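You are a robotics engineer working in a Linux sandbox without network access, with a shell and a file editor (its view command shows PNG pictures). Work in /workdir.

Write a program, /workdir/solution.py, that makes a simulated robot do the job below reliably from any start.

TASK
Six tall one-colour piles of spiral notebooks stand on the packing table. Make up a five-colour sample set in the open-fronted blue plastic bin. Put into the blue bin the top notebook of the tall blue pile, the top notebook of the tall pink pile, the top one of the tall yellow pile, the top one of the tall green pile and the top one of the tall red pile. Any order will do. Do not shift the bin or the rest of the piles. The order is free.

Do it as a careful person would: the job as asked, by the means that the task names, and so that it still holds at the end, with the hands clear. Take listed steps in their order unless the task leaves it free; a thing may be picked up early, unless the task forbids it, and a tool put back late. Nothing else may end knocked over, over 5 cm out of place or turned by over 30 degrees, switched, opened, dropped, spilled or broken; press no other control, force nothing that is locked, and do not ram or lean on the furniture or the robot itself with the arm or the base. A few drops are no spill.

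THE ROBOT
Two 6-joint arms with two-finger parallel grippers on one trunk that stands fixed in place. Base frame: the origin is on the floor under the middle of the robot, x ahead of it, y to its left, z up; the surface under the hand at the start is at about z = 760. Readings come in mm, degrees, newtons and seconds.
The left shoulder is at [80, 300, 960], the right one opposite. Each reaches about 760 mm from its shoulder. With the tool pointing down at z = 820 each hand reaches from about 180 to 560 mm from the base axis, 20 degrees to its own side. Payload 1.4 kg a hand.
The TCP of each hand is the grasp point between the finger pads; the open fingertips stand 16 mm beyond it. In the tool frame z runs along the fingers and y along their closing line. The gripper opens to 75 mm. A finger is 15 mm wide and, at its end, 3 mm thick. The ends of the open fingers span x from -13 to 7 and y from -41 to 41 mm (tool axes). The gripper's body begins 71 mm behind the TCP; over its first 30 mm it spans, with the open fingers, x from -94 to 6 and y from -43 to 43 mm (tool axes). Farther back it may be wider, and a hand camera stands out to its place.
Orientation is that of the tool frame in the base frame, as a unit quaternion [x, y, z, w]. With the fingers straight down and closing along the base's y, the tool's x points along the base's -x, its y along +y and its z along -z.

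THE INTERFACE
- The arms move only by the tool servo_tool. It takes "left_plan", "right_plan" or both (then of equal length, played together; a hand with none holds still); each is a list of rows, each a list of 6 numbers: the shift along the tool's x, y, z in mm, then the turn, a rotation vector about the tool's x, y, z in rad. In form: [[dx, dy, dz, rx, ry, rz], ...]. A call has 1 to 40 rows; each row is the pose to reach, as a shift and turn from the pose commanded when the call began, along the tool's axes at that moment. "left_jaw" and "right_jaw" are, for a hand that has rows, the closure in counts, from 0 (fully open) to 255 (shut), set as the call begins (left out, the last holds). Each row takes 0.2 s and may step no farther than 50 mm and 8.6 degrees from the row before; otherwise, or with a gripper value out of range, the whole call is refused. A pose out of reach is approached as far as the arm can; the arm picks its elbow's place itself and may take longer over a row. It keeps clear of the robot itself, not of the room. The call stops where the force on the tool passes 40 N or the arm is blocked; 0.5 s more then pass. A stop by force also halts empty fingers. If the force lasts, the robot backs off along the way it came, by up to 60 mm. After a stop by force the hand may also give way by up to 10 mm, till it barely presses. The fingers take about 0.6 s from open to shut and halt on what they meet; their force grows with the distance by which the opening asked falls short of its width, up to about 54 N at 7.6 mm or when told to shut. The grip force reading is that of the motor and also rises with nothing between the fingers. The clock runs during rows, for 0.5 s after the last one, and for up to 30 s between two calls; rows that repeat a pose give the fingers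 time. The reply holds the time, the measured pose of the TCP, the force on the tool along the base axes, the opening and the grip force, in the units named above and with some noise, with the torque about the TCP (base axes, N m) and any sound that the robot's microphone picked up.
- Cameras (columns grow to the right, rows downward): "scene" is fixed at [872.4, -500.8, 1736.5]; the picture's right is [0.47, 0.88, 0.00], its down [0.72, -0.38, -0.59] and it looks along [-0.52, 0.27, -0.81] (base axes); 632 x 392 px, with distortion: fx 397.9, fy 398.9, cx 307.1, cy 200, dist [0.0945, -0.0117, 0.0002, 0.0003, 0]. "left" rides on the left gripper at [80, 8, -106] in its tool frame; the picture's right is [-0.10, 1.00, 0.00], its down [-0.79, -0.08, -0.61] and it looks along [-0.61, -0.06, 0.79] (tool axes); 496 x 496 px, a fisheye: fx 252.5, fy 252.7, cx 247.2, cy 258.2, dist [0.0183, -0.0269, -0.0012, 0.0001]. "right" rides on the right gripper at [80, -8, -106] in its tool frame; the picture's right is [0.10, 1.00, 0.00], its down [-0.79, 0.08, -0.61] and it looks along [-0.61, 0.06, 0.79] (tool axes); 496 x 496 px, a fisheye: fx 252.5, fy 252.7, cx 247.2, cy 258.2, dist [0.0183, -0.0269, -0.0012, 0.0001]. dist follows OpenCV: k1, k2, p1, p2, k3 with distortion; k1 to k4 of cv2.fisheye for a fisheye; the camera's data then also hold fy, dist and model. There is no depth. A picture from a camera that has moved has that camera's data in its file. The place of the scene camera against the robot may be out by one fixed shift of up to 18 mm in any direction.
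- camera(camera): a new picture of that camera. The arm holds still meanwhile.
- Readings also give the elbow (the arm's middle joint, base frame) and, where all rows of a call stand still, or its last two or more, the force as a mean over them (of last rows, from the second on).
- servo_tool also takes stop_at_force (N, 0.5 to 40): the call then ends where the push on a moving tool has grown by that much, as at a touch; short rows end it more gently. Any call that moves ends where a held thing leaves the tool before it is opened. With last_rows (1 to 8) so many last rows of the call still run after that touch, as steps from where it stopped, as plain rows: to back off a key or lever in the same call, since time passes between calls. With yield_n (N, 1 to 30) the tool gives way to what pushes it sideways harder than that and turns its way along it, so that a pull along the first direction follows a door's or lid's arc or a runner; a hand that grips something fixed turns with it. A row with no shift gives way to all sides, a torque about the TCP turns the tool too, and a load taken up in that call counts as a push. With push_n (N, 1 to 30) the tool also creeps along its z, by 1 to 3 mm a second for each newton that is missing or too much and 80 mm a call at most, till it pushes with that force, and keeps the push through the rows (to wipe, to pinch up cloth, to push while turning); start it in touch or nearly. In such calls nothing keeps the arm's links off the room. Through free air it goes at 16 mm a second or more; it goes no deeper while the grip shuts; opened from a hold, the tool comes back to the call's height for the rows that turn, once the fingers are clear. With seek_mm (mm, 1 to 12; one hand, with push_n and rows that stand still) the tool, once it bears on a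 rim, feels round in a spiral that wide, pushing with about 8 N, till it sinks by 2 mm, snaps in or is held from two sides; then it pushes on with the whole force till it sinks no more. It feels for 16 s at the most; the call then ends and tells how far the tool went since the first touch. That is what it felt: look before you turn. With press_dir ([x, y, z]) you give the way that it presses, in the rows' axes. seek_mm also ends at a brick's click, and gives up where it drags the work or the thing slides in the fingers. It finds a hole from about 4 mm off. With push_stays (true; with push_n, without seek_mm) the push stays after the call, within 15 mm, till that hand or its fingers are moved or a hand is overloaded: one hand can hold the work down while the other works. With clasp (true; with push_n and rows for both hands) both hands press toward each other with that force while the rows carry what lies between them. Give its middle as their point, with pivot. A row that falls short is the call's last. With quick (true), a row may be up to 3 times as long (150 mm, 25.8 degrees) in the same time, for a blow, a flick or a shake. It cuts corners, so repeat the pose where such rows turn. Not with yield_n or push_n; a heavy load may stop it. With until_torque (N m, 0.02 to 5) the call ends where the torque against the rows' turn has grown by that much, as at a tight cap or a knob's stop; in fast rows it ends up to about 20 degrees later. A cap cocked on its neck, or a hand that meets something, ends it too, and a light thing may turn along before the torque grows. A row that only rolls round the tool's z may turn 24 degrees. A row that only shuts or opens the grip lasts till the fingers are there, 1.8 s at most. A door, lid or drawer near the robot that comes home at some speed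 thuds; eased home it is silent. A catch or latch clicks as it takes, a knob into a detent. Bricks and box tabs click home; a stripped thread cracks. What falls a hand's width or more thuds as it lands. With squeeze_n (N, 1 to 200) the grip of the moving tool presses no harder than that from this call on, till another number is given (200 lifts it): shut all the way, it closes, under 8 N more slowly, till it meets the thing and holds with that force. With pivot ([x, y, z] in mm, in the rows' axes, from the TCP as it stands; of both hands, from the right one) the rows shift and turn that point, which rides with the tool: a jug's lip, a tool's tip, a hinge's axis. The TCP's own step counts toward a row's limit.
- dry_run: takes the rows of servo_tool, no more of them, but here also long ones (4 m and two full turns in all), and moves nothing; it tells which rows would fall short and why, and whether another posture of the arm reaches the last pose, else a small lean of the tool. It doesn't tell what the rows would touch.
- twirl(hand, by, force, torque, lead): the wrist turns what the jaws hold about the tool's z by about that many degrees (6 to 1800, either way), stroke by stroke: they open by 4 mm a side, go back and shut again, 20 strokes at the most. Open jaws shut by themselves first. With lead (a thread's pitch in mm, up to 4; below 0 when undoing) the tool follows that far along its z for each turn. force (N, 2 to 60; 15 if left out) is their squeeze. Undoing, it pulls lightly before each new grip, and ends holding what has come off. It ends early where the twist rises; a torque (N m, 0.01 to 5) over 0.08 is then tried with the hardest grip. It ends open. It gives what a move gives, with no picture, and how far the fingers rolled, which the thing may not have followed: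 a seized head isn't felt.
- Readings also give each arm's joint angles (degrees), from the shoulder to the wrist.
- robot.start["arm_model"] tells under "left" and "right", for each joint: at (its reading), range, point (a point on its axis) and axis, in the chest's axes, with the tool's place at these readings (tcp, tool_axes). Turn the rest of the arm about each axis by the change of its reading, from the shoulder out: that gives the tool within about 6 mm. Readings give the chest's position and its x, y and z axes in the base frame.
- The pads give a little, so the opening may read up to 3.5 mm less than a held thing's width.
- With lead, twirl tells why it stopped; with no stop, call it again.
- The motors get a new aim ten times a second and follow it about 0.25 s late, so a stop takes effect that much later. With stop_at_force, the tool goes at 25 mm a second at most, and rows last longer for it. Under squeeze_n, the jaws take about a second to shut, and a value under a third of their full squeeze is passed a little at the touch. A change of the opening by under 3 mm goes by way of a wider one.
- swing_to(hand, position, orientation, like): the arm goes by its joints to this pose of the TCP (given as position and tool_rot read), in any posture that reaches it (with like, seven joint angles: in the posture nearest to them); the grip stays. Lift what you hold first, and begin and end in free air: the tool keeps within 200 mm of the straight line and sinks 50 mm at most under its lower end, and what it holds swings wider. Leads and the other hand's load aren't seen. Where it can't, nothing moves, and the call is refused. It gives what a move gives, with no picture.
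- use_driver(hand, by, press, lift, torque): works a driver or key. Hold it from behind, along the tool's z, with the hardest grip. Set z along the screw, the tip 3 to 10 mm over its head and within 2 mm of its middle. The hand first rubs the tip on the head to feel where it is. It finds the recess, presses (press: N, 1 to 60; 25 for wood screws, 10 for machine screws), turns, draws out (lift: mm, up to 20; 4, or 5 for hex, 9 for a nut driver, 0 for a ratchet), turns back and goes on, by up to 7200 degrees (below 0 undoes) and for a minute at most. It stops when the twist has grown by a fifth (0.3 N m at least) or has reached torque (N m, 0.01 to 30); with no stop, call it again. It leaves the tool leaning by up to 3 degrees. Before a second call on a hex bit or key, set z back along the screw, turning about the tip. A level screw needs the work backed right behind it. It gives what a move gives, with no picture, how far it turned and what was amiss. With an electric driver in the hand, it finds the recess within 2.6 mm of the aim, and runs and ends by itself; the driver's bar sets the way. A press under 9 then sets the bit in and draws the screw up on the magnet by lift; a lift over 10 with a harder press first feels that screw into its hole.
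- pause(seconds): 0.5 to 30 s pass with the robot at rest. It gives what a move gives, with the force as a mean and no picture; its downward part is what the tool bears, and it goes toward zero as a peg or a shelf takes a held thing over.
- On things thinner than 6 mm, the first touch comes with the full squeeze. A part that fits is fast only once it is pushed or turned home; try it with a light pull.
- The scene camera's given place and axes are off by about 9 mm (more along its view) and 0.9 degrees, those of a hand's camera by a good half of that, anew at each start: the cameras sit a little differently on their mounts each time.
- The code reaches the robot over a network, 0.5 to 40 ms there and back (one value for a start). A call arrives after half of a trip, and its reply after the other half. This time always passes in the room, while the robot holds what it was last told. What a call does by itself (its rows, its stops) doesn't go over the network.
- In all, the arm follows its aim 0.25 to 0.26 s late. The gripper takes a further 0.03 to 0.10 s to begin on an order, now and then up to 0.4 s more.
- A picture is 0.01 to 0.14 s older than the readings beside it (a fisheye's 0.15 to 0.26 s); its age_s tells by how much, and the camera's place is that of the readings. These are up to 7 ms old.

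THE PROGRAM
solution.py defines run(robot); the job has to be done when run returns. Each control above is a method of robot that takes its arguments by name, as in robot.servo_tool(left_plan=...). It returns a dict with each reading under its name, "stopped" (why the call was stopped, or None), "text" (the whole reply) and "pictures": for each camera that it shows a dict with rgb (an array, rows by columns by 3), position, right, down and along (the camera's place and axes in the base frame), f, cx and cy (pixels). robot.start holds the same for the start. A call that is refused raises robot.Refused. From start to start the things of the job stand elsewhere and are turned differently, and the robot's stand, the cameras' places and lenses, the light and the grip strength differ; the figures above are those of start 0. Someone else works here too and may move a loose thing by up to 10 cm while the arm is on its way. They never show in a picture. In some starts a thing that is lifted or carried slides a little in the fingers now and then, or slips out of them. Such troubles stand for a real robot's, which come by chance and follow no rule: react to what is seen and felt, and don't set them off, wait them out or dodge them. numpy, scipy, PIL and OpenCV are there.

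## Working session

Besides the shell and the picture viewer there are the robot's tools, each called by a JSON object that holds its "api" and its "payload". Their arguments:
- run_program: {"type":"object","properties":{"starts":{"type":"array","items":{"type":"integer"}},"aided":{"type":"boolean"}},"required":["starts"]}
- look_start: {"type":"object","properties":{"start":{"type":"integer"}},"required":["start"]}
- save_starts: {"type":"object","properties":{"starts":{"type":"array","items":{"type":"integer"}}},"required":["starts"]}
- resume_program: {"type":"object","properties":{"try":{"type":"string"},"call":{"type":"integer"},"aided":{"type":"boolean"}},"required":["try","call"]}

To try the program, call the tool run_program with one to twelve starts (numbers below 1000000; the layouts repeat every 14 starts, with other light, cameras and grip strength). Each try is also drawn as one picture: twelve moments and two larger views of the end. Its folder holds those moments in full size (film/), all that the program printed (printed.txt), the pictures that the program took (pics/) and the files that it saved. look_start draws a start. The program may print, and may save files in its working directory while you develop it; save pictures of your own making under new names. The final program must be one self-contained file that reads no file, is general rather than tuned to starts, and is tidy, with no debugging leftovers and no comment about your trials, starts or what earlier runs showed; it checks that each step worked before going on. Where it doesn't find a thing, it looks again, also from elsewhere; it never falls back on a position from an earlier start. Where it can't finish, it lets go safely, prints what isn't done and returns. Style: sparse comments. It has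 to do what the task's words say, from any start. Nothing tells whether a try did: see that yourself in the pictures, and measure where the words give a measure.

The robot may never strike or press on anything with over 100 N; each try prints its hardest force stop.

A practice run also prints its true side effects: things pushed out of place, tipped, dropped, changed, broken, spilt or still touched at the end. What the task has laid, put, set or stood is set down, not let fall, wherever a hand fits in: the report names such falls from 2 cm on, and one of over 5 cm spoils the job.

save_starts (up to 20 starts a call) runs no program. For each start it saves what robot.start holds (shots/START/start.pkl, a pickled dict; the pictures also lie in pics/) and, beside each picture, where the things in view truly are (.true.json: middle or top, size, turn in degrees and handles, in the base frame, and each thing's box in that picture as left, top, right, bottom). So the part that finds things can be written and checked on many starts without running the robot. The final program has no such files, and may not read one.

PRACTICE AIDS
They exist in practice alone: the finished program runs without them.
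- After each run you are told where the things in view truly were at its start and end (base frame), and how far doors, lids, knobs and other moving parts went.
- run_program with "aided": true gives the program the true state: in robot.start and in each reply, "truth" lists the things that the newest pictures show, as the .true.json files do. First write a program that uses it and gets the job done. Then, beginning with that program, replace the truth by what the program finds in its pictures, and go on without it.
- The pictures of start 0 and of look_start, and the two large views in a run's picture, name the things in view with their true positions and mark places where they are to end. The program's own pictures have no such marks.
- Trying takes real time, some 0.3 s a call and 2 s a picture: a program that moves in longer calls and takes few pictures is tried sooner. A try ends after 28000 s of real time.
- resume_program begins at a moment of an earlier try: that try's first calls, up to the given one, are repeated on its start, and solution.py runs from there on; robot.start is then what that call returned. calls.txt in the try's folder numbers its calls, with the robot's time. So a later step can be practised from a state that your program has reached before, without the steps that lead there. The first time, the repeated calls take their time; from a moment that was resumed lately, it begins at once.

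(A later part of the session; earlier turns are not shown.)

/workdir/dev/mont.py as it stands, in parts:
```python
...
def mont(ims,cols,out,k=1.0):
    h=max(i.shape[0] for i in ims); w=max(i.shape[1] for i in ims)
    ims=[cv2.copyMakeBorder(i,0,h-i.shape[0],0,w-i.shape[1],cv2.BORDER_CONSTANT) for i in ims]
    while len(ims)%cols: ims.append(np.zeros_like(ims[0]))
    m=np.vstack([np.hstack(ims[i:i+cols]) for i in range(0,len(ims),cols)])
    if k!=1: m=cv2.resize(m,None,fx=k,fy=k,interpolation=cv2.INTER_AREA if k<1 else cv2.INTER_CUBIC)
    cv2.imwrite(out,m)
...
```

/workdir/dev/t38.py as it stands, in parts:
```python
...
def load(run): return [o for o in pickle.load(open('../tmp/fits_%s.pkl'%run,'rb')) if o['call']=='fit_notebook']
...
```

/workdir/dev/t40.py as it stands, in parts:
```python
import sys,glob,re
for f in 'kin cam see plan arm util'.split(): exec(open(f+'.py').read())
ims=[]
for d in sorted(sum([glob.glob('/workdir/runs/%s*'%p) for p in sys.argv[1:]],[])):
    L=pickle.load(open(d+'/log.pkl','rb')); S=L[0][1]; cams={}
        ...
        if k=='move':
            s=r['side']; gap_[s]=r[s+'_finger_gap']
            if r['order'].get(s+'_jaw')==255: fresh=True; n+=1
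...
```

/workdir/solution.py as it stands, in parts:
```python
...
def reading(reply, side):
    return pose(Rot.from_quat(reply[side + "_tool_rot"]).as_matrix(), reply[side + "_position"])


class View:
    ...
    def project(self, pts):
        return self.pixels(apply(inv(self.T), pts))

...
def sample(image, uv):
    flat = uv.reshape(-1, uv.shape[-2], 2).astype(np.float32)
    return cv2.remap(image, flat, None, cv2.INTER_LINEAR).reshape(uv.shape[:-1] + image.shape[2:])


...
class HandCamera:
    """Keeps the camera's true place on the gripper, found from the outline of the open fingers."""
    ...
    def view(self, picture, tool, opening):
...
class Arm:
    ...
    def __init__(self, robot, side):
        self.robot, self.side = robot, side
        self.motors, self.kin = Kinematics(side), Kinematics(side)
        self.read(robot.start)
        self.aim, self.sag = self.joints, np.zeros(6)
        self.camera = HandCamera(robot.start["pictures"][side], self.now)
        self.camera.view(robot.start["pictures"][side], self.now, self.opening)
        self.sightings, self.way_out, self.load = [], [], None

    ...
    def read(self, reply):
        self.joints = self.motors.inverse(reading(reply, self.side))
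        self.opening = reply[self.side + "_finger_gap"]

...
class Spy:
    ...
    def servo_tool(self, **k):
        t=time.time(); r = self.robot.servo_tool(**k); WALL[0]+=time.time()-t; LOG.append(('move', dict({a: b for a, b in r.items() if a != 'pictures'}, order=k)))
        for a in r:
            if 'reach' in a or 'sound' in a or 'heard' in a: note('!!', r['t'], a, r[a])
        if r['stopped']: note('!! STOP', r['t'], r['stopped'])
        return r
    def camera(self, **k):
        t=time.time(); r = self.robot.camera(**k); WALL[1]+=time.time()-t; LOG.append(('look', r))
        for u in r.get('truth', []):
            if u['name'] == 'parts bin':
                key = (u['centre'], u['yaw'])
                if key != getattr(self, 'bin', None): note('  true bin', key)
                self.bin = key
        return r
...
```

View /tmp/m.png

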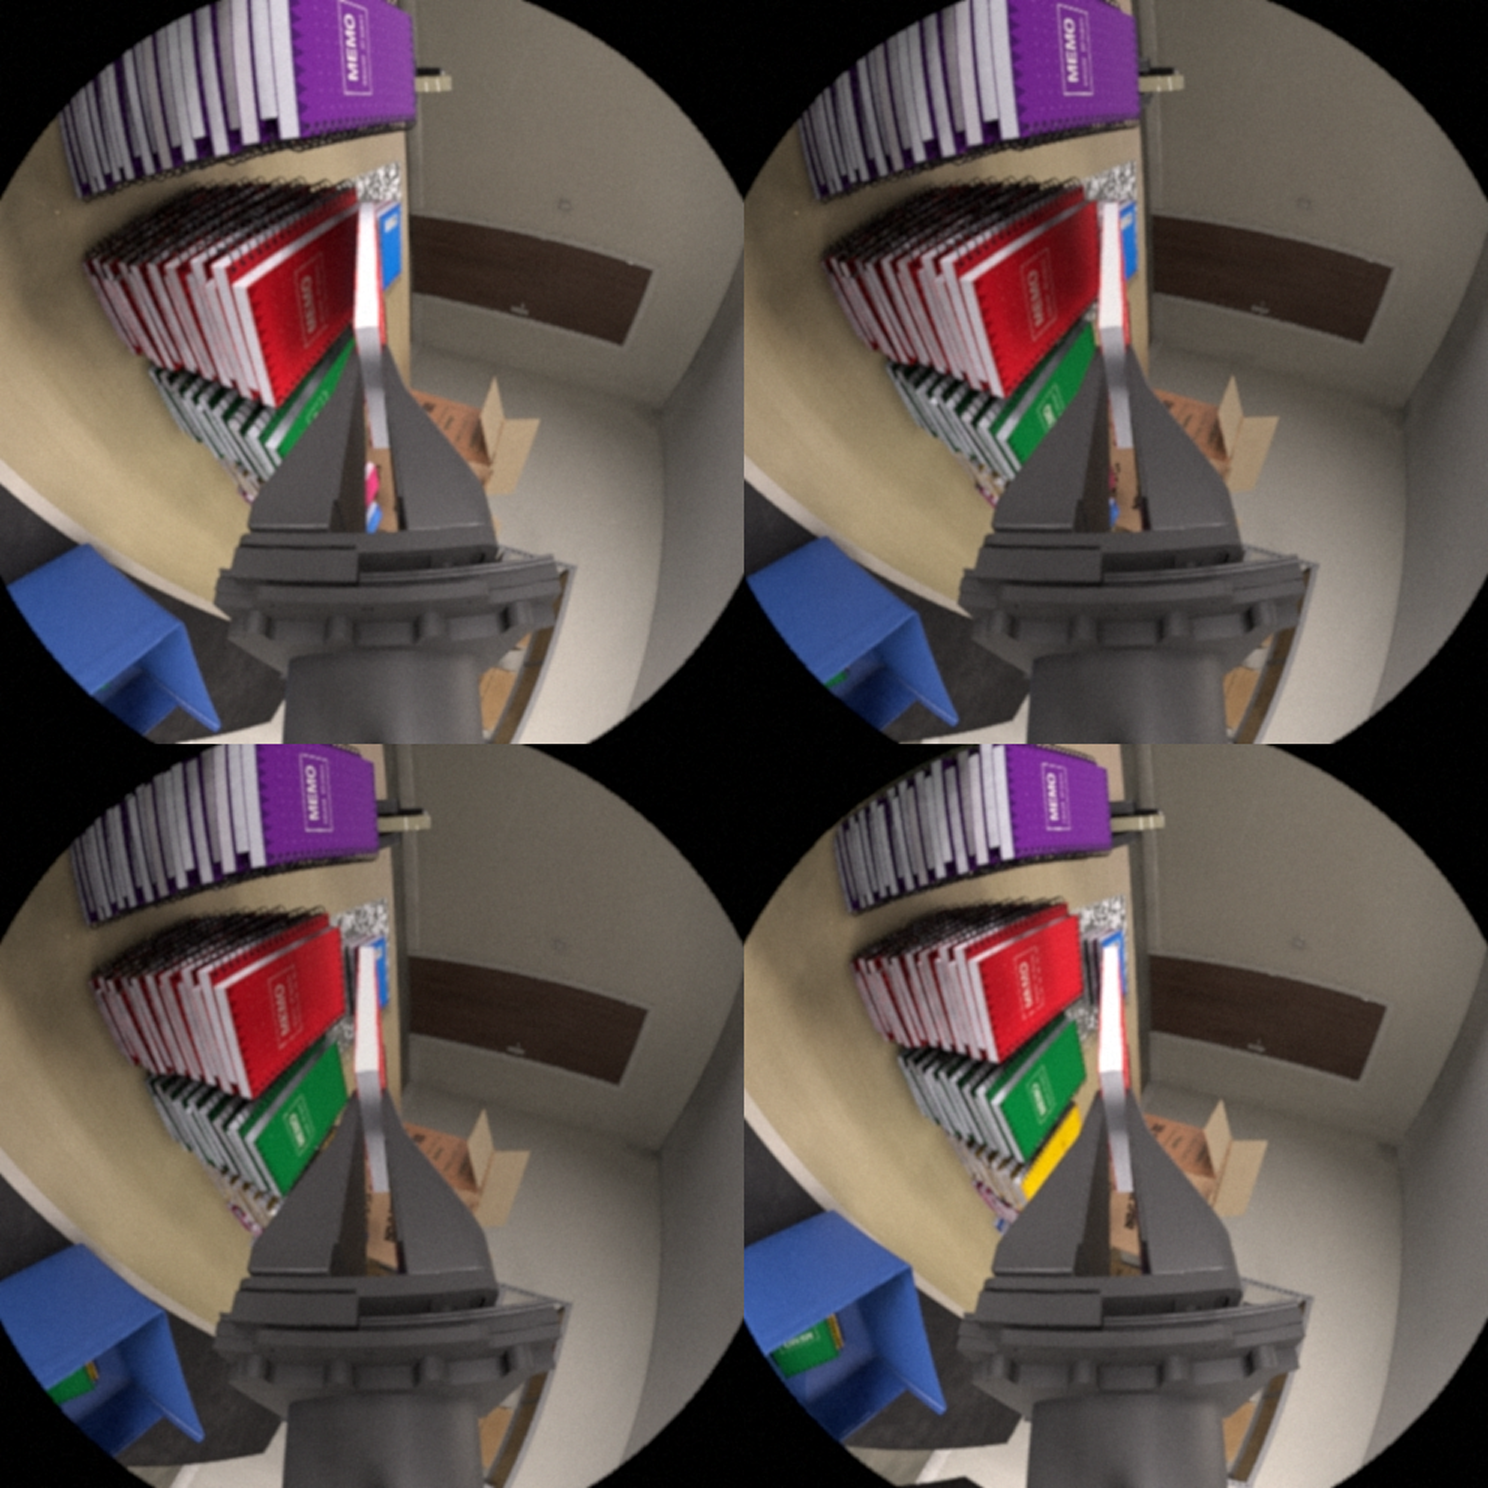

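```bash
cd /workdir/dev; sed -i "s/s=r\['side'\];/s='left' if 'left_plan' in r['order'] else 'right';/" t40.py; rm /tmp/m.png; python3 t40.py 013
```

```text
(no output)
```

View /tmp/m.png

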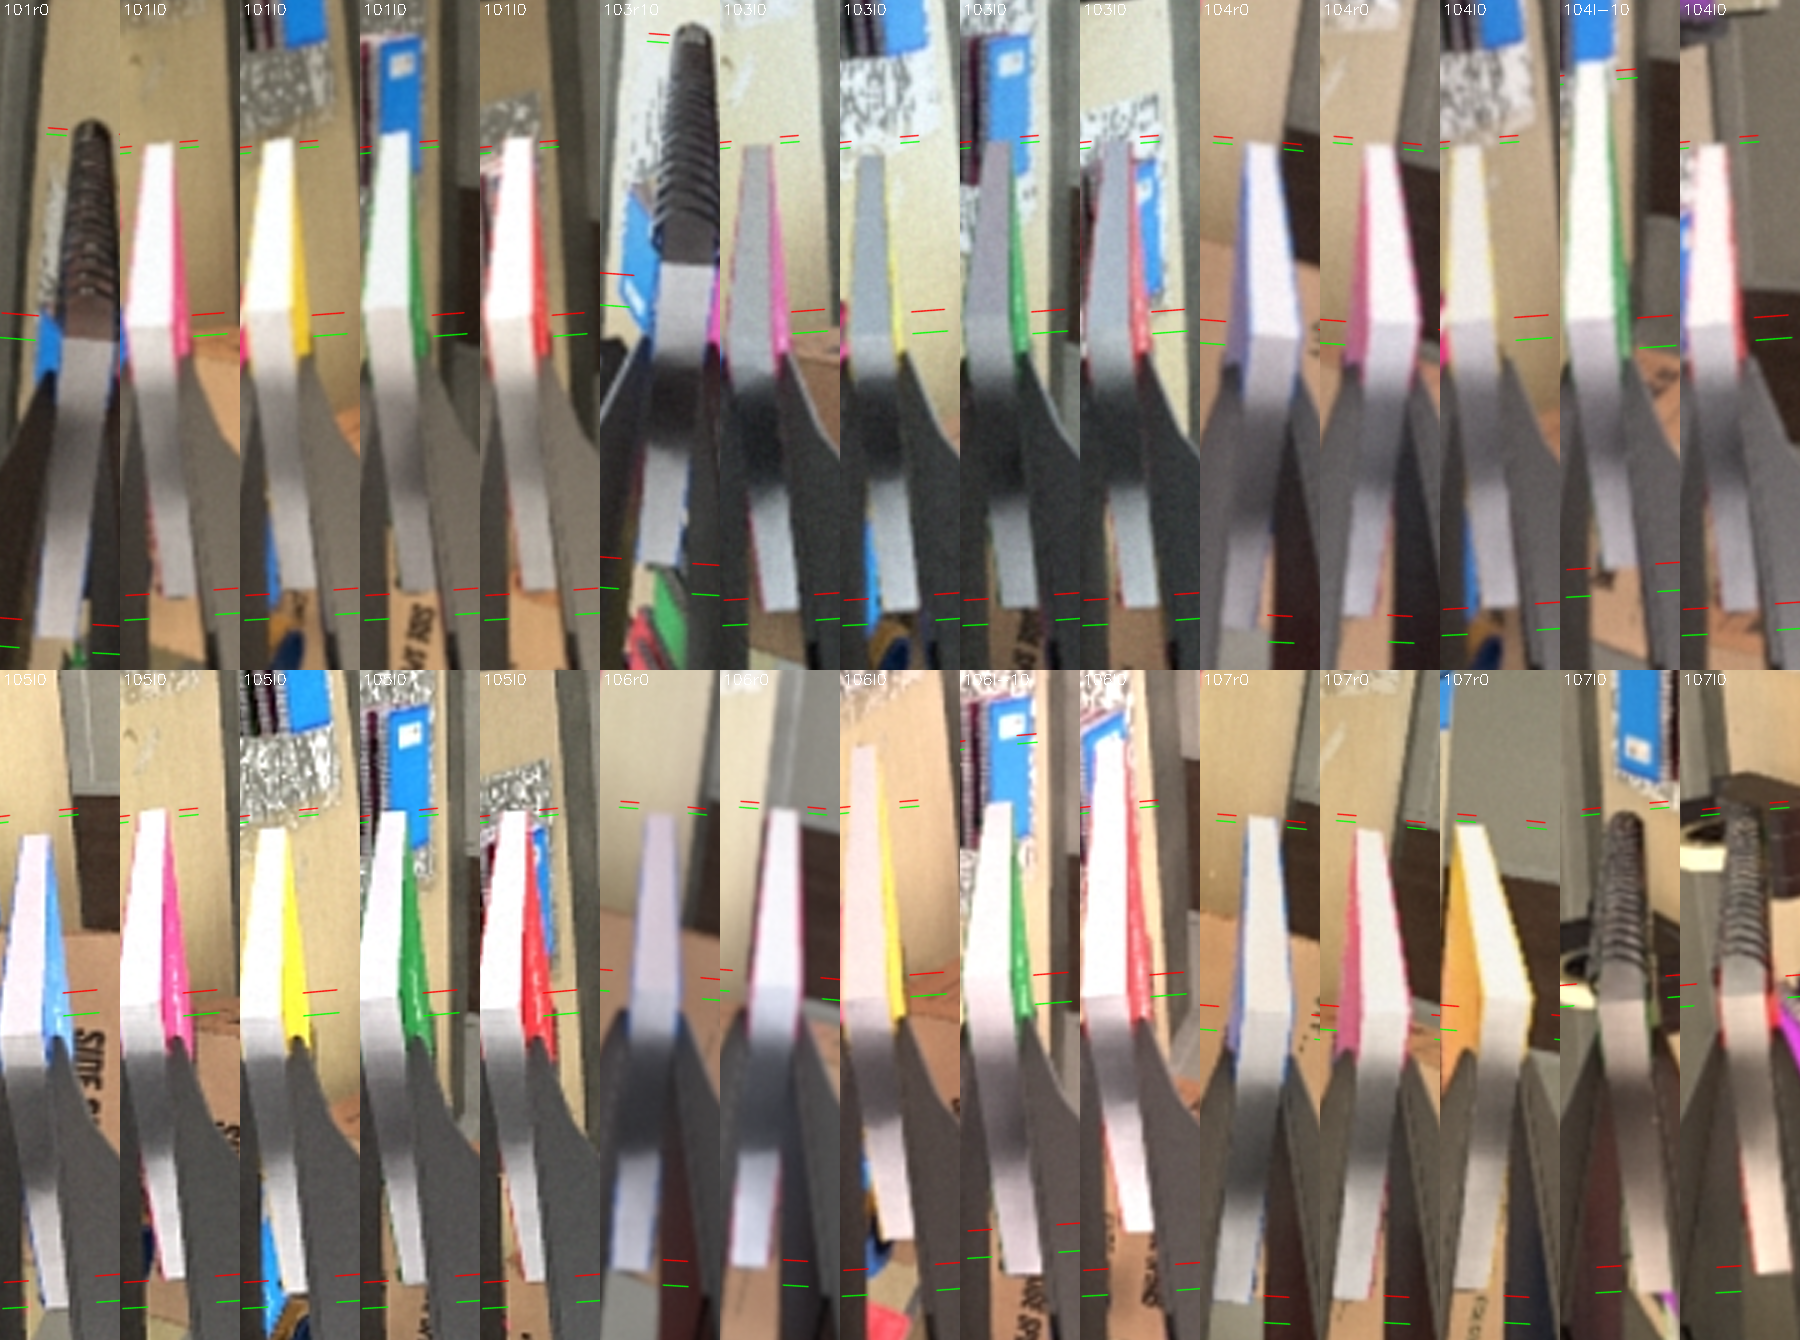

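```bash
cd /workdir; python3 - <<'E'
import pickle,numpy as np
L=pickle.load(open('runs/013_start104/log.pkl','rb'))
a=[np.round(L[i][1]['order']['left_plan'],4).tolist() for i in (133,134)]
open('solution.py','w').write('''
import numpy as np
def run(robot):
    def show(r):
        p=robot.camera(camera='left')
        print(r['t'],r['left_position'],r['left_finger_gap'],r['stopped'],[(u['centre'],u.get('tilt'),u['foot_top_z']) for u in p.get('truth',[]) if 'spiral notebook' in u['name'] and u['centre'][2]>916 and 330<u['centre'][1]<420])
    for rows in %r: show(robot.servo_tool(left_plan=rows))
    for jaw in (60,120,180,210,255): show(robot.servo_tool(left_plan=[[0]*6]*3,left_jaw=jaw))
''' % a)
print(a)
E
```

```text
[[[-1.1602, 21.6939, -10.4872, -0.0259, 0.0026, 0.0083], [-1.3765, 28.8842, -13.5323, -0.0269, 0.0026, 0.0084], [-1.5582, 35.5944, -16.3209, -0.0272, 0.0025, 0.0082], [-1.739, 42.2838, -19.0996, -0.0274, 0.0024, 0.008], [-1.92, 48.9709, -21.878, -0.0276, 0.0023, 0.0078], [-1.92, 48.9709, -21.878, -0.0276, 0.0023, 0.0078]], [[-1.31, 3.5994, 0.0095, -0.0083, 0.0008, 0.0086], [-1.31, 3.5994, 0.0095, -0.0083, 0.0008, 0.0086]]]
```

{"api": "resume_program", "payload": {"try": "013_start104", "call": 132, "aided": true}}

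```text
start 104: the program ran to its end; ended at 227 s after 14 calls; force stops 0; side effects: red notebook is still touched; red notebook cover is still touched; picture: runs/017_start104/film.png
truly, at the start (base frame, mm): spiral notebook middle [715.0, -75.0, 906.0], turned 90.0 degrees; parts bin middle [418.0, 184.0, 822.0], turned -33.0 degrees; spiral notebook middle [720.0, 28.0, 906.0], turned 90.0 degrees; spiral notebook middle [715.0, 142.0, 896.0], turned 90.0 degrees; spiral notebook middle [719.0, 372.0, 924.0], turned 90.0 degrees; spiral notebook middle [714.0, 262.0, 916.0], turned 90.0 degrees; far ear of the mailer box flap middle [572.0, -299.0, 826.0], turned to 0.0 degrees (shut 95.0, open 0.0); mailer box flap middle [681.0, -295.0, 826.0], turned to 0.1 degrees (shut 100.0, open 0.0); wrapped exercise book pack middle [696.0, -382.0, 854.0], turned -68.0 degrees; exercise book middle [688.0, -407.0, 832.0], turned -70.0 degrees; notebook cover middle [714.0, 267.0, 919.0], turned to -0.0 degrees (shut 0.0, open 185.0); notebook cover middle [719.0, 376.0, 928.0], turned to -0.0 degrees (shut 0.0, open 185.0); spiral notebook middle [732.0, 278.0, 896.0], turned -90.0 degrees; notebook cover middle [732.0, 273.0, 900.0], turned to -0.0 degrees (shut 0.0, open 185.0); stiff spiral notebook middle [733.0, 277.0, 878.0], turned -88.0 degrees; stiff spiral notebook middle [735.0, 261.0, 887.0], turned 91.0 degrees
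truly, at the end (base frame, mm): spiral notebook middle [428.0, 231.0, 769.0], turned 142.0 degrees; parts bin middle [418.0, 184.0, 822.0], turned -33.0 degrees; spiral notebook middle [426.0, 231.0, 780.0], turned 138.0 degrees; spiral notebook middle [434.0, 228.0, 791.0], turned 141.0 degrees; spiral notebook middle [736.0, 370.0, 953.0], turned 90.0 degrees; spiral notebook middle [424.0, 234.0, 799.0], turned 143.0 degrees; notebook cover middle [737.0, 375.0, 957.0], turned to -0.0 degrees (shut 0.0, open 185.0); notebook cover middle [744.0, 371.0, 918.0], turned to -0.0 degrees (shut 0.0, open 185.0); notebook cover middle [744.0, 379.0, 909.0], turned to -0.0 degrees (shut 0.0, open 185.0); spiral notebook middle [744.0, 366.0, 913.0], turned 86.0 degrees; spiral notebook middle [744.0, 383.0, 905.0], turned -94.0 degrees; stiff spiral notebook middle [743.0, 367.0, 896.0], turned 88.0 degrees; stiff spiral notebook middle [746.0, 383.0, 888.0], turned -94.0 degrees; stiff spiral notebook middle [746.0, 366.0, 878.0], turned 86.0 degrees; stiff spiral notebook middle [744.0, 384.0, 870.0], turned -92.0 degrees; spiral notebook middle [771.0, 498.0, 940.0], turned 84.0 degrees
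truly, parts that move: far ear of the mailer box flap turns from 95 (shut) to 0 (open) degrees: 0 at the start, 0 to 0 on the way, 0 at the end; mailer box flap turns from 100 (shut) to 0 (open) degrees: 0.1 at the start, 0.1 to 0.1 on the way, 0.1 at the end; notebook cover turns from 0 (shut) to 185 (open) degrees: -0 at the start, -0 to -0 on the way, -0 at the end; notebook cover turns from 0 (shut) to 185 (open) degrees: -0 at the start, -0 to -0 on the way, -0 at the end; notebook cover turns from 0 (shut) to 185 (open) degrees: -0 at the start, -0 to -0 on the way, -0 at the end; mailer box lid turns from 0 (shut) to 170 (open) degrees: -0 at the start, -0 to -0 on the way, -0 at the end; notebook cover turns from 0 (shut) to 185 (open) degrees: -0 at the start, -0 to -0 on the way, -0 at the end; notebook cover turns from 0 (shut) to 185 (open) degrees: -0 at the start, -0 to -0 on the way, -0 at the end
219.3 [670.4, 392.5, 988.9] 74.8 None [([722.0, 372.0, 936.0], 12, [916.0, 956.0])]
220.3 [671.4, 392.0, 990.5] 74.8 None [([723.0, 372.0, 937.0], 13, [916.0, 958.0])]
221.7 [671.4, 391.6, 992.0] 56.8 None [([727.0, 371.0, 941.0], 18, [916.0, 967.0])]
223.1 [671.4, 391.5, 992.0] 40.0 None [([730.0, 371.0, 945.0], 21, [916.0, 974.0])]
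224.5 [671.5, 391.4, 992.2] 22.0 None [([732.0, 371.0, 949.0], 25, [915.0, 982.0])]
225.9 [671.5, 391.3, 992.4] 12.8 None [([734.0, 371.0, 951.0], 27, [915.0, 986.0])]
227.3 [671.6, 391.2, 992.7] 7.6 None [([736.0, 370.0, 953.0], 27, [919.0, 988.0])]
```

```bash
cd /workdir; cp /tmp/solution_dev_013.py solution.py; cd dev; cat > t41.py <<'E'
import sys,glob,re
for f in 'kin cam see plan arm util'.split(): exec(open(f+'.py').read())
rows=[]
for d in sorted(sum([glob.glob('/workdir/runs/%s*'%p) for p in sys.argv[1:]],[])):
    L=pickle.load(open(d+'/log.pkl','rb')); S=L[0][1]; cams={}
    for side in ('left','right'):
        cams[side]=HandCamera(S['pictures'][side],reading(S,side)); cams[side].view(S['pictures'][side],reading(S,side),75)
    gap_={'left':75,'right':75}; picks=[]
    for k,r in L[1:]:
        if k=='move':
            s='left' if 'left_plan' in r['order'] else 'right'; gap_[s]=r[s+'_finger_gap']
            if r['order'].get(s+'_jaw')==255: picks.append([])
        else:
            s=list(r['pictures'])[0]
            if s=='scene': continue
            v=cams[s].view(r['pictures'][s],np.eye(4),gap_[s])
            if 5<gap_[s]<12:
                eye=v.T[:3,3]; a=np.radians(np.linspace(2,62,300)); rad=np.interp(a,np.radians([2,15,31,52,62]),[240,240,124,175,175])
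                P=np.stack([np.stack([eye[0]-rad*np.sin(a),0*a+y,eye[2]+rad*np.cos(a)],1) for y in np.linspace(-7,7,14)],1)
                picks[-1].append(sample(v.rgb[:,:,::-1].copy(),v.project(P)))
    im=np.hstack([np.hstack([p[0],p[-1],np.zeros((300,6,3),np.uint8)]) for p in picks if p]); im=cv2.resize(im,None,fx=1.7,fy=2,interpolation=cv2.INTER_CUBIC)
    cv2.putText(im,d[-3:],(2,14),0,0.5,(255,255,255),2); rows.append(im)
mont(rows,6,'/tmp/m.png')
E
python3 t41.py 013
```

```text
(no output)
```

View /tmp/m.png

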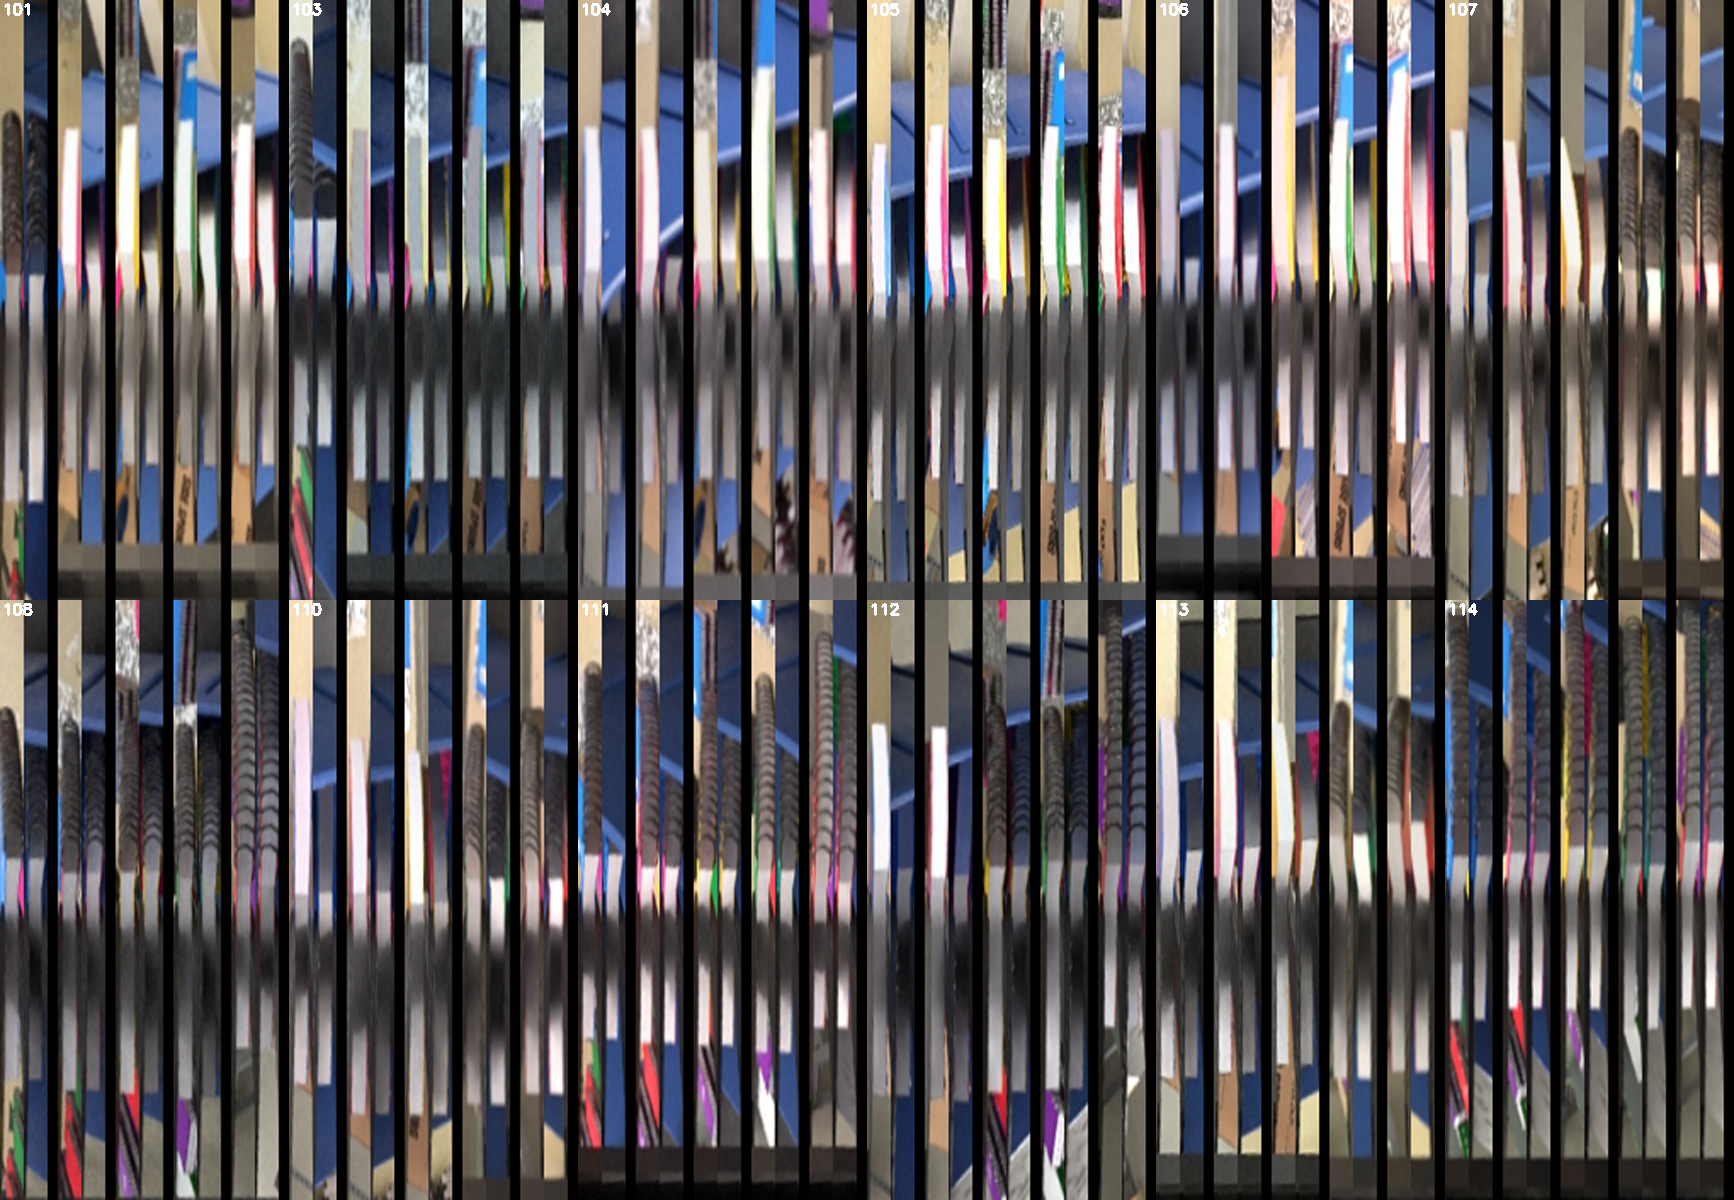

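```bash
cd /workdir; python3 - <<'E'
import pickle,numpy as np
np.set_printoptions(precision=1,suppress=True)
L=pickle.load(open('runs/013_start104/log.pkl','rb'))
for i,(k,r) in enumerate(L):
    if k=='move' and 'aim' in r and 120<=i<=180: print(i,r['t'],r['left_position'],r['joints'],r['aim']-r['joints'],r['stopped'] and 'STOP')
E
grep -n "true bin\|choose\|deepest\|laid\|^(" runs/013_start112/notes.txt;  grep -n "true bin\|choose\|deepest\|laid\|^(" runs/013_start113/notes.txt; grep -h "STOP" runs/*/notes.txt runs/*/printed.txt | sort | uniq -c | cut -c1-250
```

```text
120 197.0 [408.9, 227.1, 903.9] [-26.7  16.4 108.9  39.4 -29.6  14.6] [ 0.2  0.4  0.5 -0.7  0.5  0.4] None
121 198.5 [409.2, 226.8, 902.3] [-26.6  16.4 109.1  38.9 -29.   15. ] [ 0.1  0.4  0.3 -0.3 -0.  -0. ] None
122 201.3 [395.2, 202.6, 852.4] [-30.8  21.3 114.6  30.6 -29.2  10.2] [-0.4  0.4  0.3 -0.  -0.6 -0.2] None
123 204.8 [402.9, 207.6, 1022.7] [-30.   14.   84.3  68.1 -30.2  11.5] [ 0.3  0.5 -0.7  0.3  0.4  0.3] None
125 211.2 [623.4, 408.8, 1026.8] [ 13.1  20.3 101.8  -6.   22.   98.3] [ 0.3  0.6  0.3 -0.7  0.4  0.3] None
127 213.9 [626.3, 399.6, 960.0] [ 11.2  26.7 110.4 -22.   18.8  99.4] [-0.2  0.7 -0.   0.1 -0.3  0.6] None
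129 215.7 [649.8, 388.9, 952.3] [  9.6  31.5 104.4 -20.8  18.3  97. ] [-0.   0.7 -0.8  0.6 -0.  -0.2] None
131 217.5 [670.3, 392.0, 955.3] [  9.6  35.   97.8 -18.   18.3  96.4] [-0.   0.8 -0.5  0.1  0.  -0.4] None
133 219.7 [670.2, 392.6, 989.3] [  9.6  31.8  94.2 -10.9  18.4  96.1] [-0.1 -0.9 -0.6  0.   0.  -0.1] None
134 220.7 [670.2, 391.6, 989.8] [  9.5  31.7  94.2 -10.8  18.3  96.1] [-0.1 -0.9 -0.7 -0.4 -0.   0.2] None
135 222.6 [670.3, 391.5, 990.1] [  9.5  31.7  94.1 -10.7  18.4  96.2] [-0.1 -0.9 -0.7 -0.4 -0.1  0. ] None
136 224.9 [613.5, 389.0, 1052.8] [ 10.4  15.5 103.9  -5.8  18.9  96.5] [-0.1 -0.9 -0.7 -0.4 -0.1  0. ] STOP
137 226.8 [613.5, 389.2, 1052.9] [ 10.4  15.5 103.9  -5.8  18.9  96.5] [-0.2 -0.9 -0.7 -0.5 -0.2 -0. ] None
138 232.2 [405.1, 205.0, 1019.3] [-29.6  14.2  84.4  67.2 -28.6  12.3] [-1.  -0.9 -0.6 -0.1 -2.2 -0.8] None
140 234.0 [402.9, 206.6, 1065.1] [-30.3  15.   73.5  76.9 -30.7  11.7] [-1.1 -0.2 -0.8  0.1 -2.1 -1. ] None
142 235.8 [406.2, 205.4, 1101.0] [-30.2  19.5  58.8  87.4 -30.8  11.4] [-1.2 -0.2 -1.   0.1 -1.8 -1. ] None
144 241.9 [616.4, 394.9, 1031.4] [  6.6  18.3 102.8  -5.    4.7  94.6] [ 0.1 -1.6 -0.2 -1.   0.1  0.3] None
146 244.6 [615.8, 395.4, 949.8] [  6.3  26.1 112.4 -22.7   3.4  93.8] [-0.4 -0.2 -0.5 -1.3 -0.6 -0.3] None
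147 245.5 [617.6, 396.5, 954.1] [  6.2  26.2 112.4 -23.8   3.   93.5] [-0.5 -0.6 -1.3 -0.5 -0.6 -0.2] None
149 247.1 [633.6, 392.5, 950.2] [  5.3  29.6 108.7 -24.3   1.5  92.9] [-0.7 -0.4 -1.2 -0.5 -0.9 -0.1] None
150 248.0 [634.0, 391.4, 952.1] [  5.1  29.5 108.8 -24.8   1.5  93. ] [-0.7 -1.7 -1.2 -0.2 -1.2  0.1] None
152 249.8 [652.6, 392.0, 951.8] [  4.8  33.  103.2 -22.5   0.7  93. ] [-0.3 -0.5 -1.5  0.6 -0.5  0.2] None
154 252.0 [652.9, 392.3, 991.1] [  5.   28.9  99.2 -14.    1.2  93. ] [-0.3 -2.  -1.5 -0.  -0.1  0.3] None
155 253.9 [653.0, 392.0, 991.6] [  5.   28.9  99.1 -13.9   1.3  93.1] [-0.2 -1.9 -1.4 -0.1 -0.2  0.2] None
156 256.1 [597.0, 387.8, 1050.1] [  5.1  12.9 108.4  -8.5   1.3  92.8] [-0.2 -1.9 -1.4 -0.1 -0.2  0.2] STOP
157 257.9 [597.1, 387.4, 1050.2] [  5.   12.9 108.4  -8.5   1.3  92.8] [-0.2 -1.9 -1.4 -0.1 -0.1  0.2] None
158 263.6 [388.9, 181.4, 998.2] [-38.6  26.6  78.4  79.6 -44.1  -6. ] [-1.  -0.6 -1.7  1.3 -3.  -1.4] None
160 265.7 [400.6, 175.2, 1033.4] [-39.1  28.6  68.3  86.2 -47.   -7.3] [-1.3 -0.9 -1.5  1.3 -3.  -1.7] None
162 267.7 [425.2, 154.8, 1069.0] [-39.1  30.1  56.1  86.2 -47.2  -7.7] [-1.5 -0.5 -2.   1.3 -2.9 -1.4] None
164 274.9 [603.4, 388.8, 1017.8] [  4.8  16.8 111.4 -15.8   0.3  92. ] [-0.1 -2.9 -0.8 -0.4 -0.2  0.4] None
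166 277.7 [603.3, 396.5, 951.8] [  5.5  25.8 119.9 -36.2   0.1  94. ] [-0.1 -1.9 -0.7 -0.1  0.1  0.3] None
168 279.2 [614.8, 396.4, 950.6] [  5.1  28.3 117.2 -36.9  -1.   93.2] [-0.5 -1.5 -2.  -0.5 -0.4 -0. ] None
169 280.1 [619.9, 397.0, 953.9] [  5.1  29.1 116.2 -37.8  -1.   93.2] [-0.6 -1.8 -1.8  0.1 -0.6  0. ] None
170 281.1 [619.3, 395.8, 953.3] [  4.9  28.9 116.2 -37.2  -1.1  93.3] [-0.6 -3.2 -1.1  0.5 -0.7  0. ] None
172 282.8 [636.8, 395.4, 953.2] [  4.8  31.8 111.4 -35.4  -1.2  93.3] [-0.5 -1.8 -2.3  1.2 -0.7  0.1] None
174 284.8 [637.6, 394.8, 982.5] [  4.7  28.  108.8 -28.3  -1.3  93.3] [-0.3 -3.2 -1.8  0.1 -0.5  0.1] None
175 286.6 [637.7, 394.9, 982.9] [  4.6  28.  108.8 -28.6  -1.3  93.2] [-0.3 -3.3 -1.8  0.3 -0.4  0.2] None
176 288.7 [575.9, 387.5, 1036.8] [  4.3  10.2 119.8 -21.9  -1.6  93.3] [-0.6 -3.1 -0.7 -0.5 -0.7  0. ] None
178 293.5 [391.1, 188.9, 1013.5] [-35.2  23.4  76.1  79.8 -36.9   0.1] [-1.1 -1.3 -1.3  0.6 -3.1 -0.8] None
180 295.6 [388.9, 184.7, 1010.6] [-38.   20.9  82.2  74.7 -40.7   5.8] [-1.1 -2.3 -0.6  0.1 -3.5 -0.4] None
1:  true bin ([425.0, 8.0, 822.0], -159.0)
3:choose right (1, 25, 0) 6.05
6:choose right (1, 25, 0) 3.90
17:(-1, 0, 66, 1) 3.77 5
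20:(-1, 0, 58, 1) 5.66 2
23:deepest [ 1.2  1.1 -1.6] 764.00
25:laid [-0.5  3.1 -2.8 -0.3 -0.8 -0.4]
29:choose right (1, 25, 0) 4.62
32:choose right (1, 15, 0) 7.14
43:(-1, 0, 66, 1) 3.77 5
46:(-1, 0, 58, 1) 4.20 2
51:deepest [-0.9  1.  12.3] 774.00
53:laid [ 4.5 -2.5  7.8  0.9  0.9  0.1]
54:  true bin ([422.0, 12.0, 822.0], -160.0)
58:choose right (1, 15, 0) 7.07
61:choose right (-1, 25, 0) 7.17
72:(-1, 0, 66, -1) 6.17 6
75:(-1, 0, 58, -1) 7.53 3
78:deepest [ 0.9  0.1 -0.9] 776.00
80:laid [-0.   1.  -1.5  0.  -0.2  0.1]
84:choose right (-1, 25, 0) 6.55
95:(-1, 0, 66, -1) 5.55 7
98:(-1, 0, 58, -1) 6.66 4
101:deepest [ 1.   1.6 -1.8] 786.00
103:laid [-0.3  1.6 -1.9  0.  -0.1 -0.3]
107:choose right (-1, 25, 20) 11.13
118:(-1, 0, 58, -1) 5.93 4
121:(-1, 0, 58, -1) 5.77 4
124:deepest [2.  3.4 7.6] 796.00
125:  true bin ([423.0, 13.0, 822.0], -160.0)
127:laid [-2.2  1.5 -1.  -0.  -0.6 -0.2]
1:  true bin ([321.0, -118.0, 822.0], 180.0)
3:choose right (1, 25, 0) 3.77
6:choose right (1, 25, 0) 3.77
17:(-1, 0, 66, 1) 3.77 5
20:(-1, 0, 66, 1) 3.56 5
23:deepest [ 0.8  1.2 -4.2] 764.00
24:  true bin ([321.0, -118.0, 822.0], 179.0)
26:laid [ 0.  -1.4  1.1  0.6 -0.3  0.1]
30:choose right (1, 25, 0) 3.40
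41:(-1, 0, 74, 1) 3.40 8
44:(-1, 0, 74, 1) 3.23 8
47:deepest [-0.3  1.  -2. ] 774.00
49:laid [-0.5 -0.5 -0.6  0.3  0.1 -0.1]
53:choose right (1, 20, 0) 4.23
64:(-1, 0, 74, 1) 2.77 9
67:(-1, 0, 74, 1) 2.64 9
70:deepest [-0.1  0.9  4.3] 784.00
72:laid [-0.1 -1.2  1.6  0.2 -0.6  0. ]
76:choose left (-1, 25, 0) 7.90
79:choose left (-1, 25, 0) 6.40
90:(1, 8, 58, 1) 5.40 2
93:(1, 8, 58, 1) 5.15 2
96:deepest [ 1.4  0.1 -2.7] 764.00
98:laid [ 0.9  0.1  0.7 -0.  -0.  -0.1]
102:choose left (-1, 25, 0) 5.02
114:(1, 0, 66, 1) 4.02 6
117:(1, 0, 66, 1) 3.77 6
120:deepest [ 1.2 -5.3  0.5] 774.00
123:laid [-0.7 -2.4 -1.   0.1 -0.4 -0.2]
      1 !! STOP 112.90 stopped in row 16 (left hand): the force on the tool changed by as much as was asked; the commanded pose now lies on the row's line, as far along as the tool got
      1 !! STOP 124.30 stopped in row 3 (right hand): the force on the tool changed by as much as was asked; the commanded pose now lies on the row's line, as far along as the tool got
      1 !! STOP 175.90 stopped in row 2 (right hand): the force on the tool changed by as much as was asked; the commanded pose now lies on the row's line, as far along as the tool got
      1 !! STOP 224.90 stopped in row 8 (left hand): the held thing left the tool; the commanded pose is now the measured one
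      1 !! STOP 228.70 stopped in row 4 (right hand): the force on the tool changed by as much as was asked; the commanded pose now lies on the row's line, as far along as the tool got
      1 !! STOP 256.10 stopped in row 8 (left hand): the held thing left the tool; the commanded pose is now the measured one
      1 !! STOP 279.90 stopped in row 4 (right hand): the force on the tool changed by as much as was asked; the commanded pose now lies on the row's line, as far along as the tool got
      1 !! STOP 66.60 stopped in row 17 (left hand): the force on the tool changed by as much as was asked; the commanded pose now lies on the row's line, as far along as the tool got
      1 !! STOP 70.20 stopped in row 2 (right hand): the force on the tool changed by as much as was asked; the commanded pose now lies on the row's line, as far along as the tool got
      1 STOP stopped in row 2 (left hand): the arm was blocked (forearm on something outside); the commanded pose is now the measured one
```

```bash
cd /workdir; sed -n 29,58p runs/013_start112/notes.txt; python3 - <<'E'
import pickle,numpy as np,cv2,sys
sys.path.insert(0,'dev'); from mont import mont
np.set_printoptions(precision=1,suppress=True)
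L=pickle.load(open('runs/013_start112/log.pkl','rb')); ims=[]; t=0
for i,(k,r) in enumerate(L):
    if k=='move':
        t=r['t']
        if 85<t<125: print(i,t,r['right_position'],r['right_finger_gap'],r['right_ft_force'],r.get('aim',0)-r.get('joints',0), len(r['order'].get('right_plan',[])))
    if k=='look' and 92<t<118:
        im=list(r['pictures'].values())[0]['rgb'][:,:,::-1].copy(); cv2.putText(im,'%d %.0f'%(i,t),(5,20),0,0.7,(255,255,255),2); ims.append(im)
mont(ims,3,'/tmp/m.png')
E
```

```text
choose right (1, 25, 0) 4.62
above pink right (1, 25, 0) 0.84 [ 9.  -2.3  2.1 -0.7 -1.2 -7. ]
   bias [-0.9 -0.2  0.4  3.3 -1.6  1. ] [ 7.9 -0.4  0.8 -0.8 -1.  -6.7] [ 473.9 -458.9  912.8]
choose right (1, 15, 0) 7.14
above pink right (1, 15, 0) 0.88 [-2.2  1.6 -0.9 -0.5 -1.   0.2]
   bias [-1.  -0.2  0.4  3.3 -1.6  1.1] [-2.   1.6 -0.8 -0.5 -1.   0.2] [ 473.7 -456.4  912.1]
sight 0.94 [-1.4 -1.9  1.2 -0.8  0.2 -0.2]
before [-0.1  0.8 -0.6 -0.4 -0.1  0.4]
sight 0.94 [-1.2  2.8  0.6  0.1  0.   0.2]
edge [ 0.4  1.4 -1.6 -0.2 -0.   0.1]
sight 0.92 [ 0.3  0.3 -0.2  0.   0.1 -0.1]
under [ 0.3  0.4 -0.1] [ 1.9  0.3  0.2 -0.2  0.1 -0.2]
gap 7.80
  true away [459.0, -414.0, 989.0] 14 [967.0, 1010.0] [-10.3   2.1  80.6]
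(-1, 0, 66, 1) 3.77 5
bin 0.87 [16.   3.4  2.2 -0.6  0.4  2.3]
   bias [-0.9 -0.2  0.6  3.1 -1.6  1.1] [ 0.   0.   1.6 -0.6  0.4  0. ]
(-1, 0, 58, 1) 4.20 2
bin 0.74 [-12.9  -1.7  -5.4   1.4  -3.8  -2.6]
   bias [-1.1 -0.   0.4  3.2 -2.   1. ] [ 0.   0.  -2.4  0.8 -3.   0. ]
bin 0.83 [23.9  6.2 -6.3 -0.8 -1.7  1. ]
   bias [-0.9 -0.2  0.5  3.1 -2.1  1.2] [ 0.   0.  -6.4  0.1 -4.6  0. ]
deepest [-0.9  1.  12.3] 774.00
  true down [403.0, 62.0, 830.0] 57 [773.0, 887.0] [-34.8  -3.6  64.3]
laid [ 4.5 -2.5  7.8  0.9  0.9  0.1]
  true bin ([422.0, 12.0, 822.0], -160.0)
bin 0.78 [-17.3  -3.8   2.1  -0.    3.1   1.4]
   bias [-1.  -0.2  0.5  3.2 -1.8  1.2] [ 0.   0.   1.9 -0.   2.8  0. ]
area 93.44
choose right (1, 15, 0) 7.07
39 85.3 [423.9, -367.9, 1036.9] 74.9 [-0.3, -0.4, 2.4] [-0.   0.3  0.5 -0.9  0.2  0.1] 6
41 88.0 [432.0, -371.1, 945.1] 74.9 [0.7, 0.5, 3.2] [-0.4  0.4  0.5 -0.6 -0.4 -0.6] 6
43 89.4 [442.2, -384.4, 942.2] 74.9 [0.1, 0.4, 0.0] [-0.2 -0.1 -0.4  0.4 -0.1 -0.1] 3
44 90.3 [443.2, -383.4, 950.0] 74.9 [-2.6, -1.1, -0.6] [-0.1 -0.2 -0.3 -0.3 -0.2  0.2] 2
45 91.3 [444.1, -384.1, 943.3] 74.9 [-0.8, 0.7, 1.5] [-0.1 -0.   0.   0.4 -0.   0.1] 2
46 92.2 [442.6, -383.4, 947.6] 74.9 [2.0, -0.9, -2.8] [ 0.  -0.4  0.   0.   0.1 -0.1] 2
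48 93.8 [456.5, -396.4, 944.0] 74.9 [-3.3, 1.4, 1.6] [-0.2  0.3 -0.6  0.3 -0.2 -0.2] 4
49 94.8 [459.4, -395.0, 947.2] 74.9 [1.6, 0.0, -3.0] [-0.2 -0.8 -0.3  0.5 -0.3  0.3] 2
51 96.5 [455.7, -394.4, 961.3] 74.9 [0.2, -0.6, -3.4] [ 0.1 -0.9 -0.6  0.8  0.2  0.2] 4
52 98.2 [455.5, -394.2, 961.0] 7.8 [-0.6, -0.7, -0.1] [ 0.1 -0.6 -0.4 -0.2  0.1  0.2] 4
53 100.3 [415.7, -347.6, 1020.3] 7.8 [2.3, -0.9, -1.0] [ 0.1 -0.4  0.1 -0.6  0.4 -0. ] 8
55 108.8 [402.6, 2.8, 996.9] 7.8 [0.3, 0.3, 1.4] [ 0.   0.7 -0.4  0.6 -1.3 -0.6] 39
57 111.7 [413.8, -27.9, 959.5] 7.8 [-6.5, -0.3, -0.7] [-0.3  0.6 -0.4  0.4 -1.3 -0. ] 8
59 113.7 [389.1, 29.6, 1002.8] 7.8 [-5.8, -2.7, -2.8] [ 0.1  0.8 -1.1  0.7  0.1  0.4] 7
60 115.4 [380.9, 52.5, 914.7] 7.8 [0.1, -0.6, 1.4] [ 0.2  0.5  0.4 -0.4  0.1  0. ] 6
62 117.0 [387.9, 34.5, 894.1] 7.8 [-1.1, 1.2, 1.3] [-0.5  1.1  0.3 -0.1  0.7 -0.1] 5
63 118.0 [389.1, 32.9, 893.5] 7.8 [-3.5, -0.9, 1.3] [-0.5  1.4  0.4  0.3  1.9  0.3] 2
64 118.9 [389.1, 32.5, 892.4] 7.8 [-3.1, -2.3, 2.5] [-0.3  1.6  0.7  0.2  2.7  0.4] 2
65 119.8 [389.3, 32.3, 892.1] 7.8 [3.6, 1.2, 6.3] [-0.2  2.   0.6  0.4  3.5  0.1] 2
66 121.3 [389.0, 32.2, 889.6] 7.8 [2.1, 0.9, 8.0] [-0.   2.7  1.5 -0.7  4.8  0. ] 5
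67 123.6 [388.4, 31.2, 884.7] 7.8 [1.2, -2.1, 14.2] [ 0.5  4.3  2.1 -2.1  7.2  0.2] 9
```

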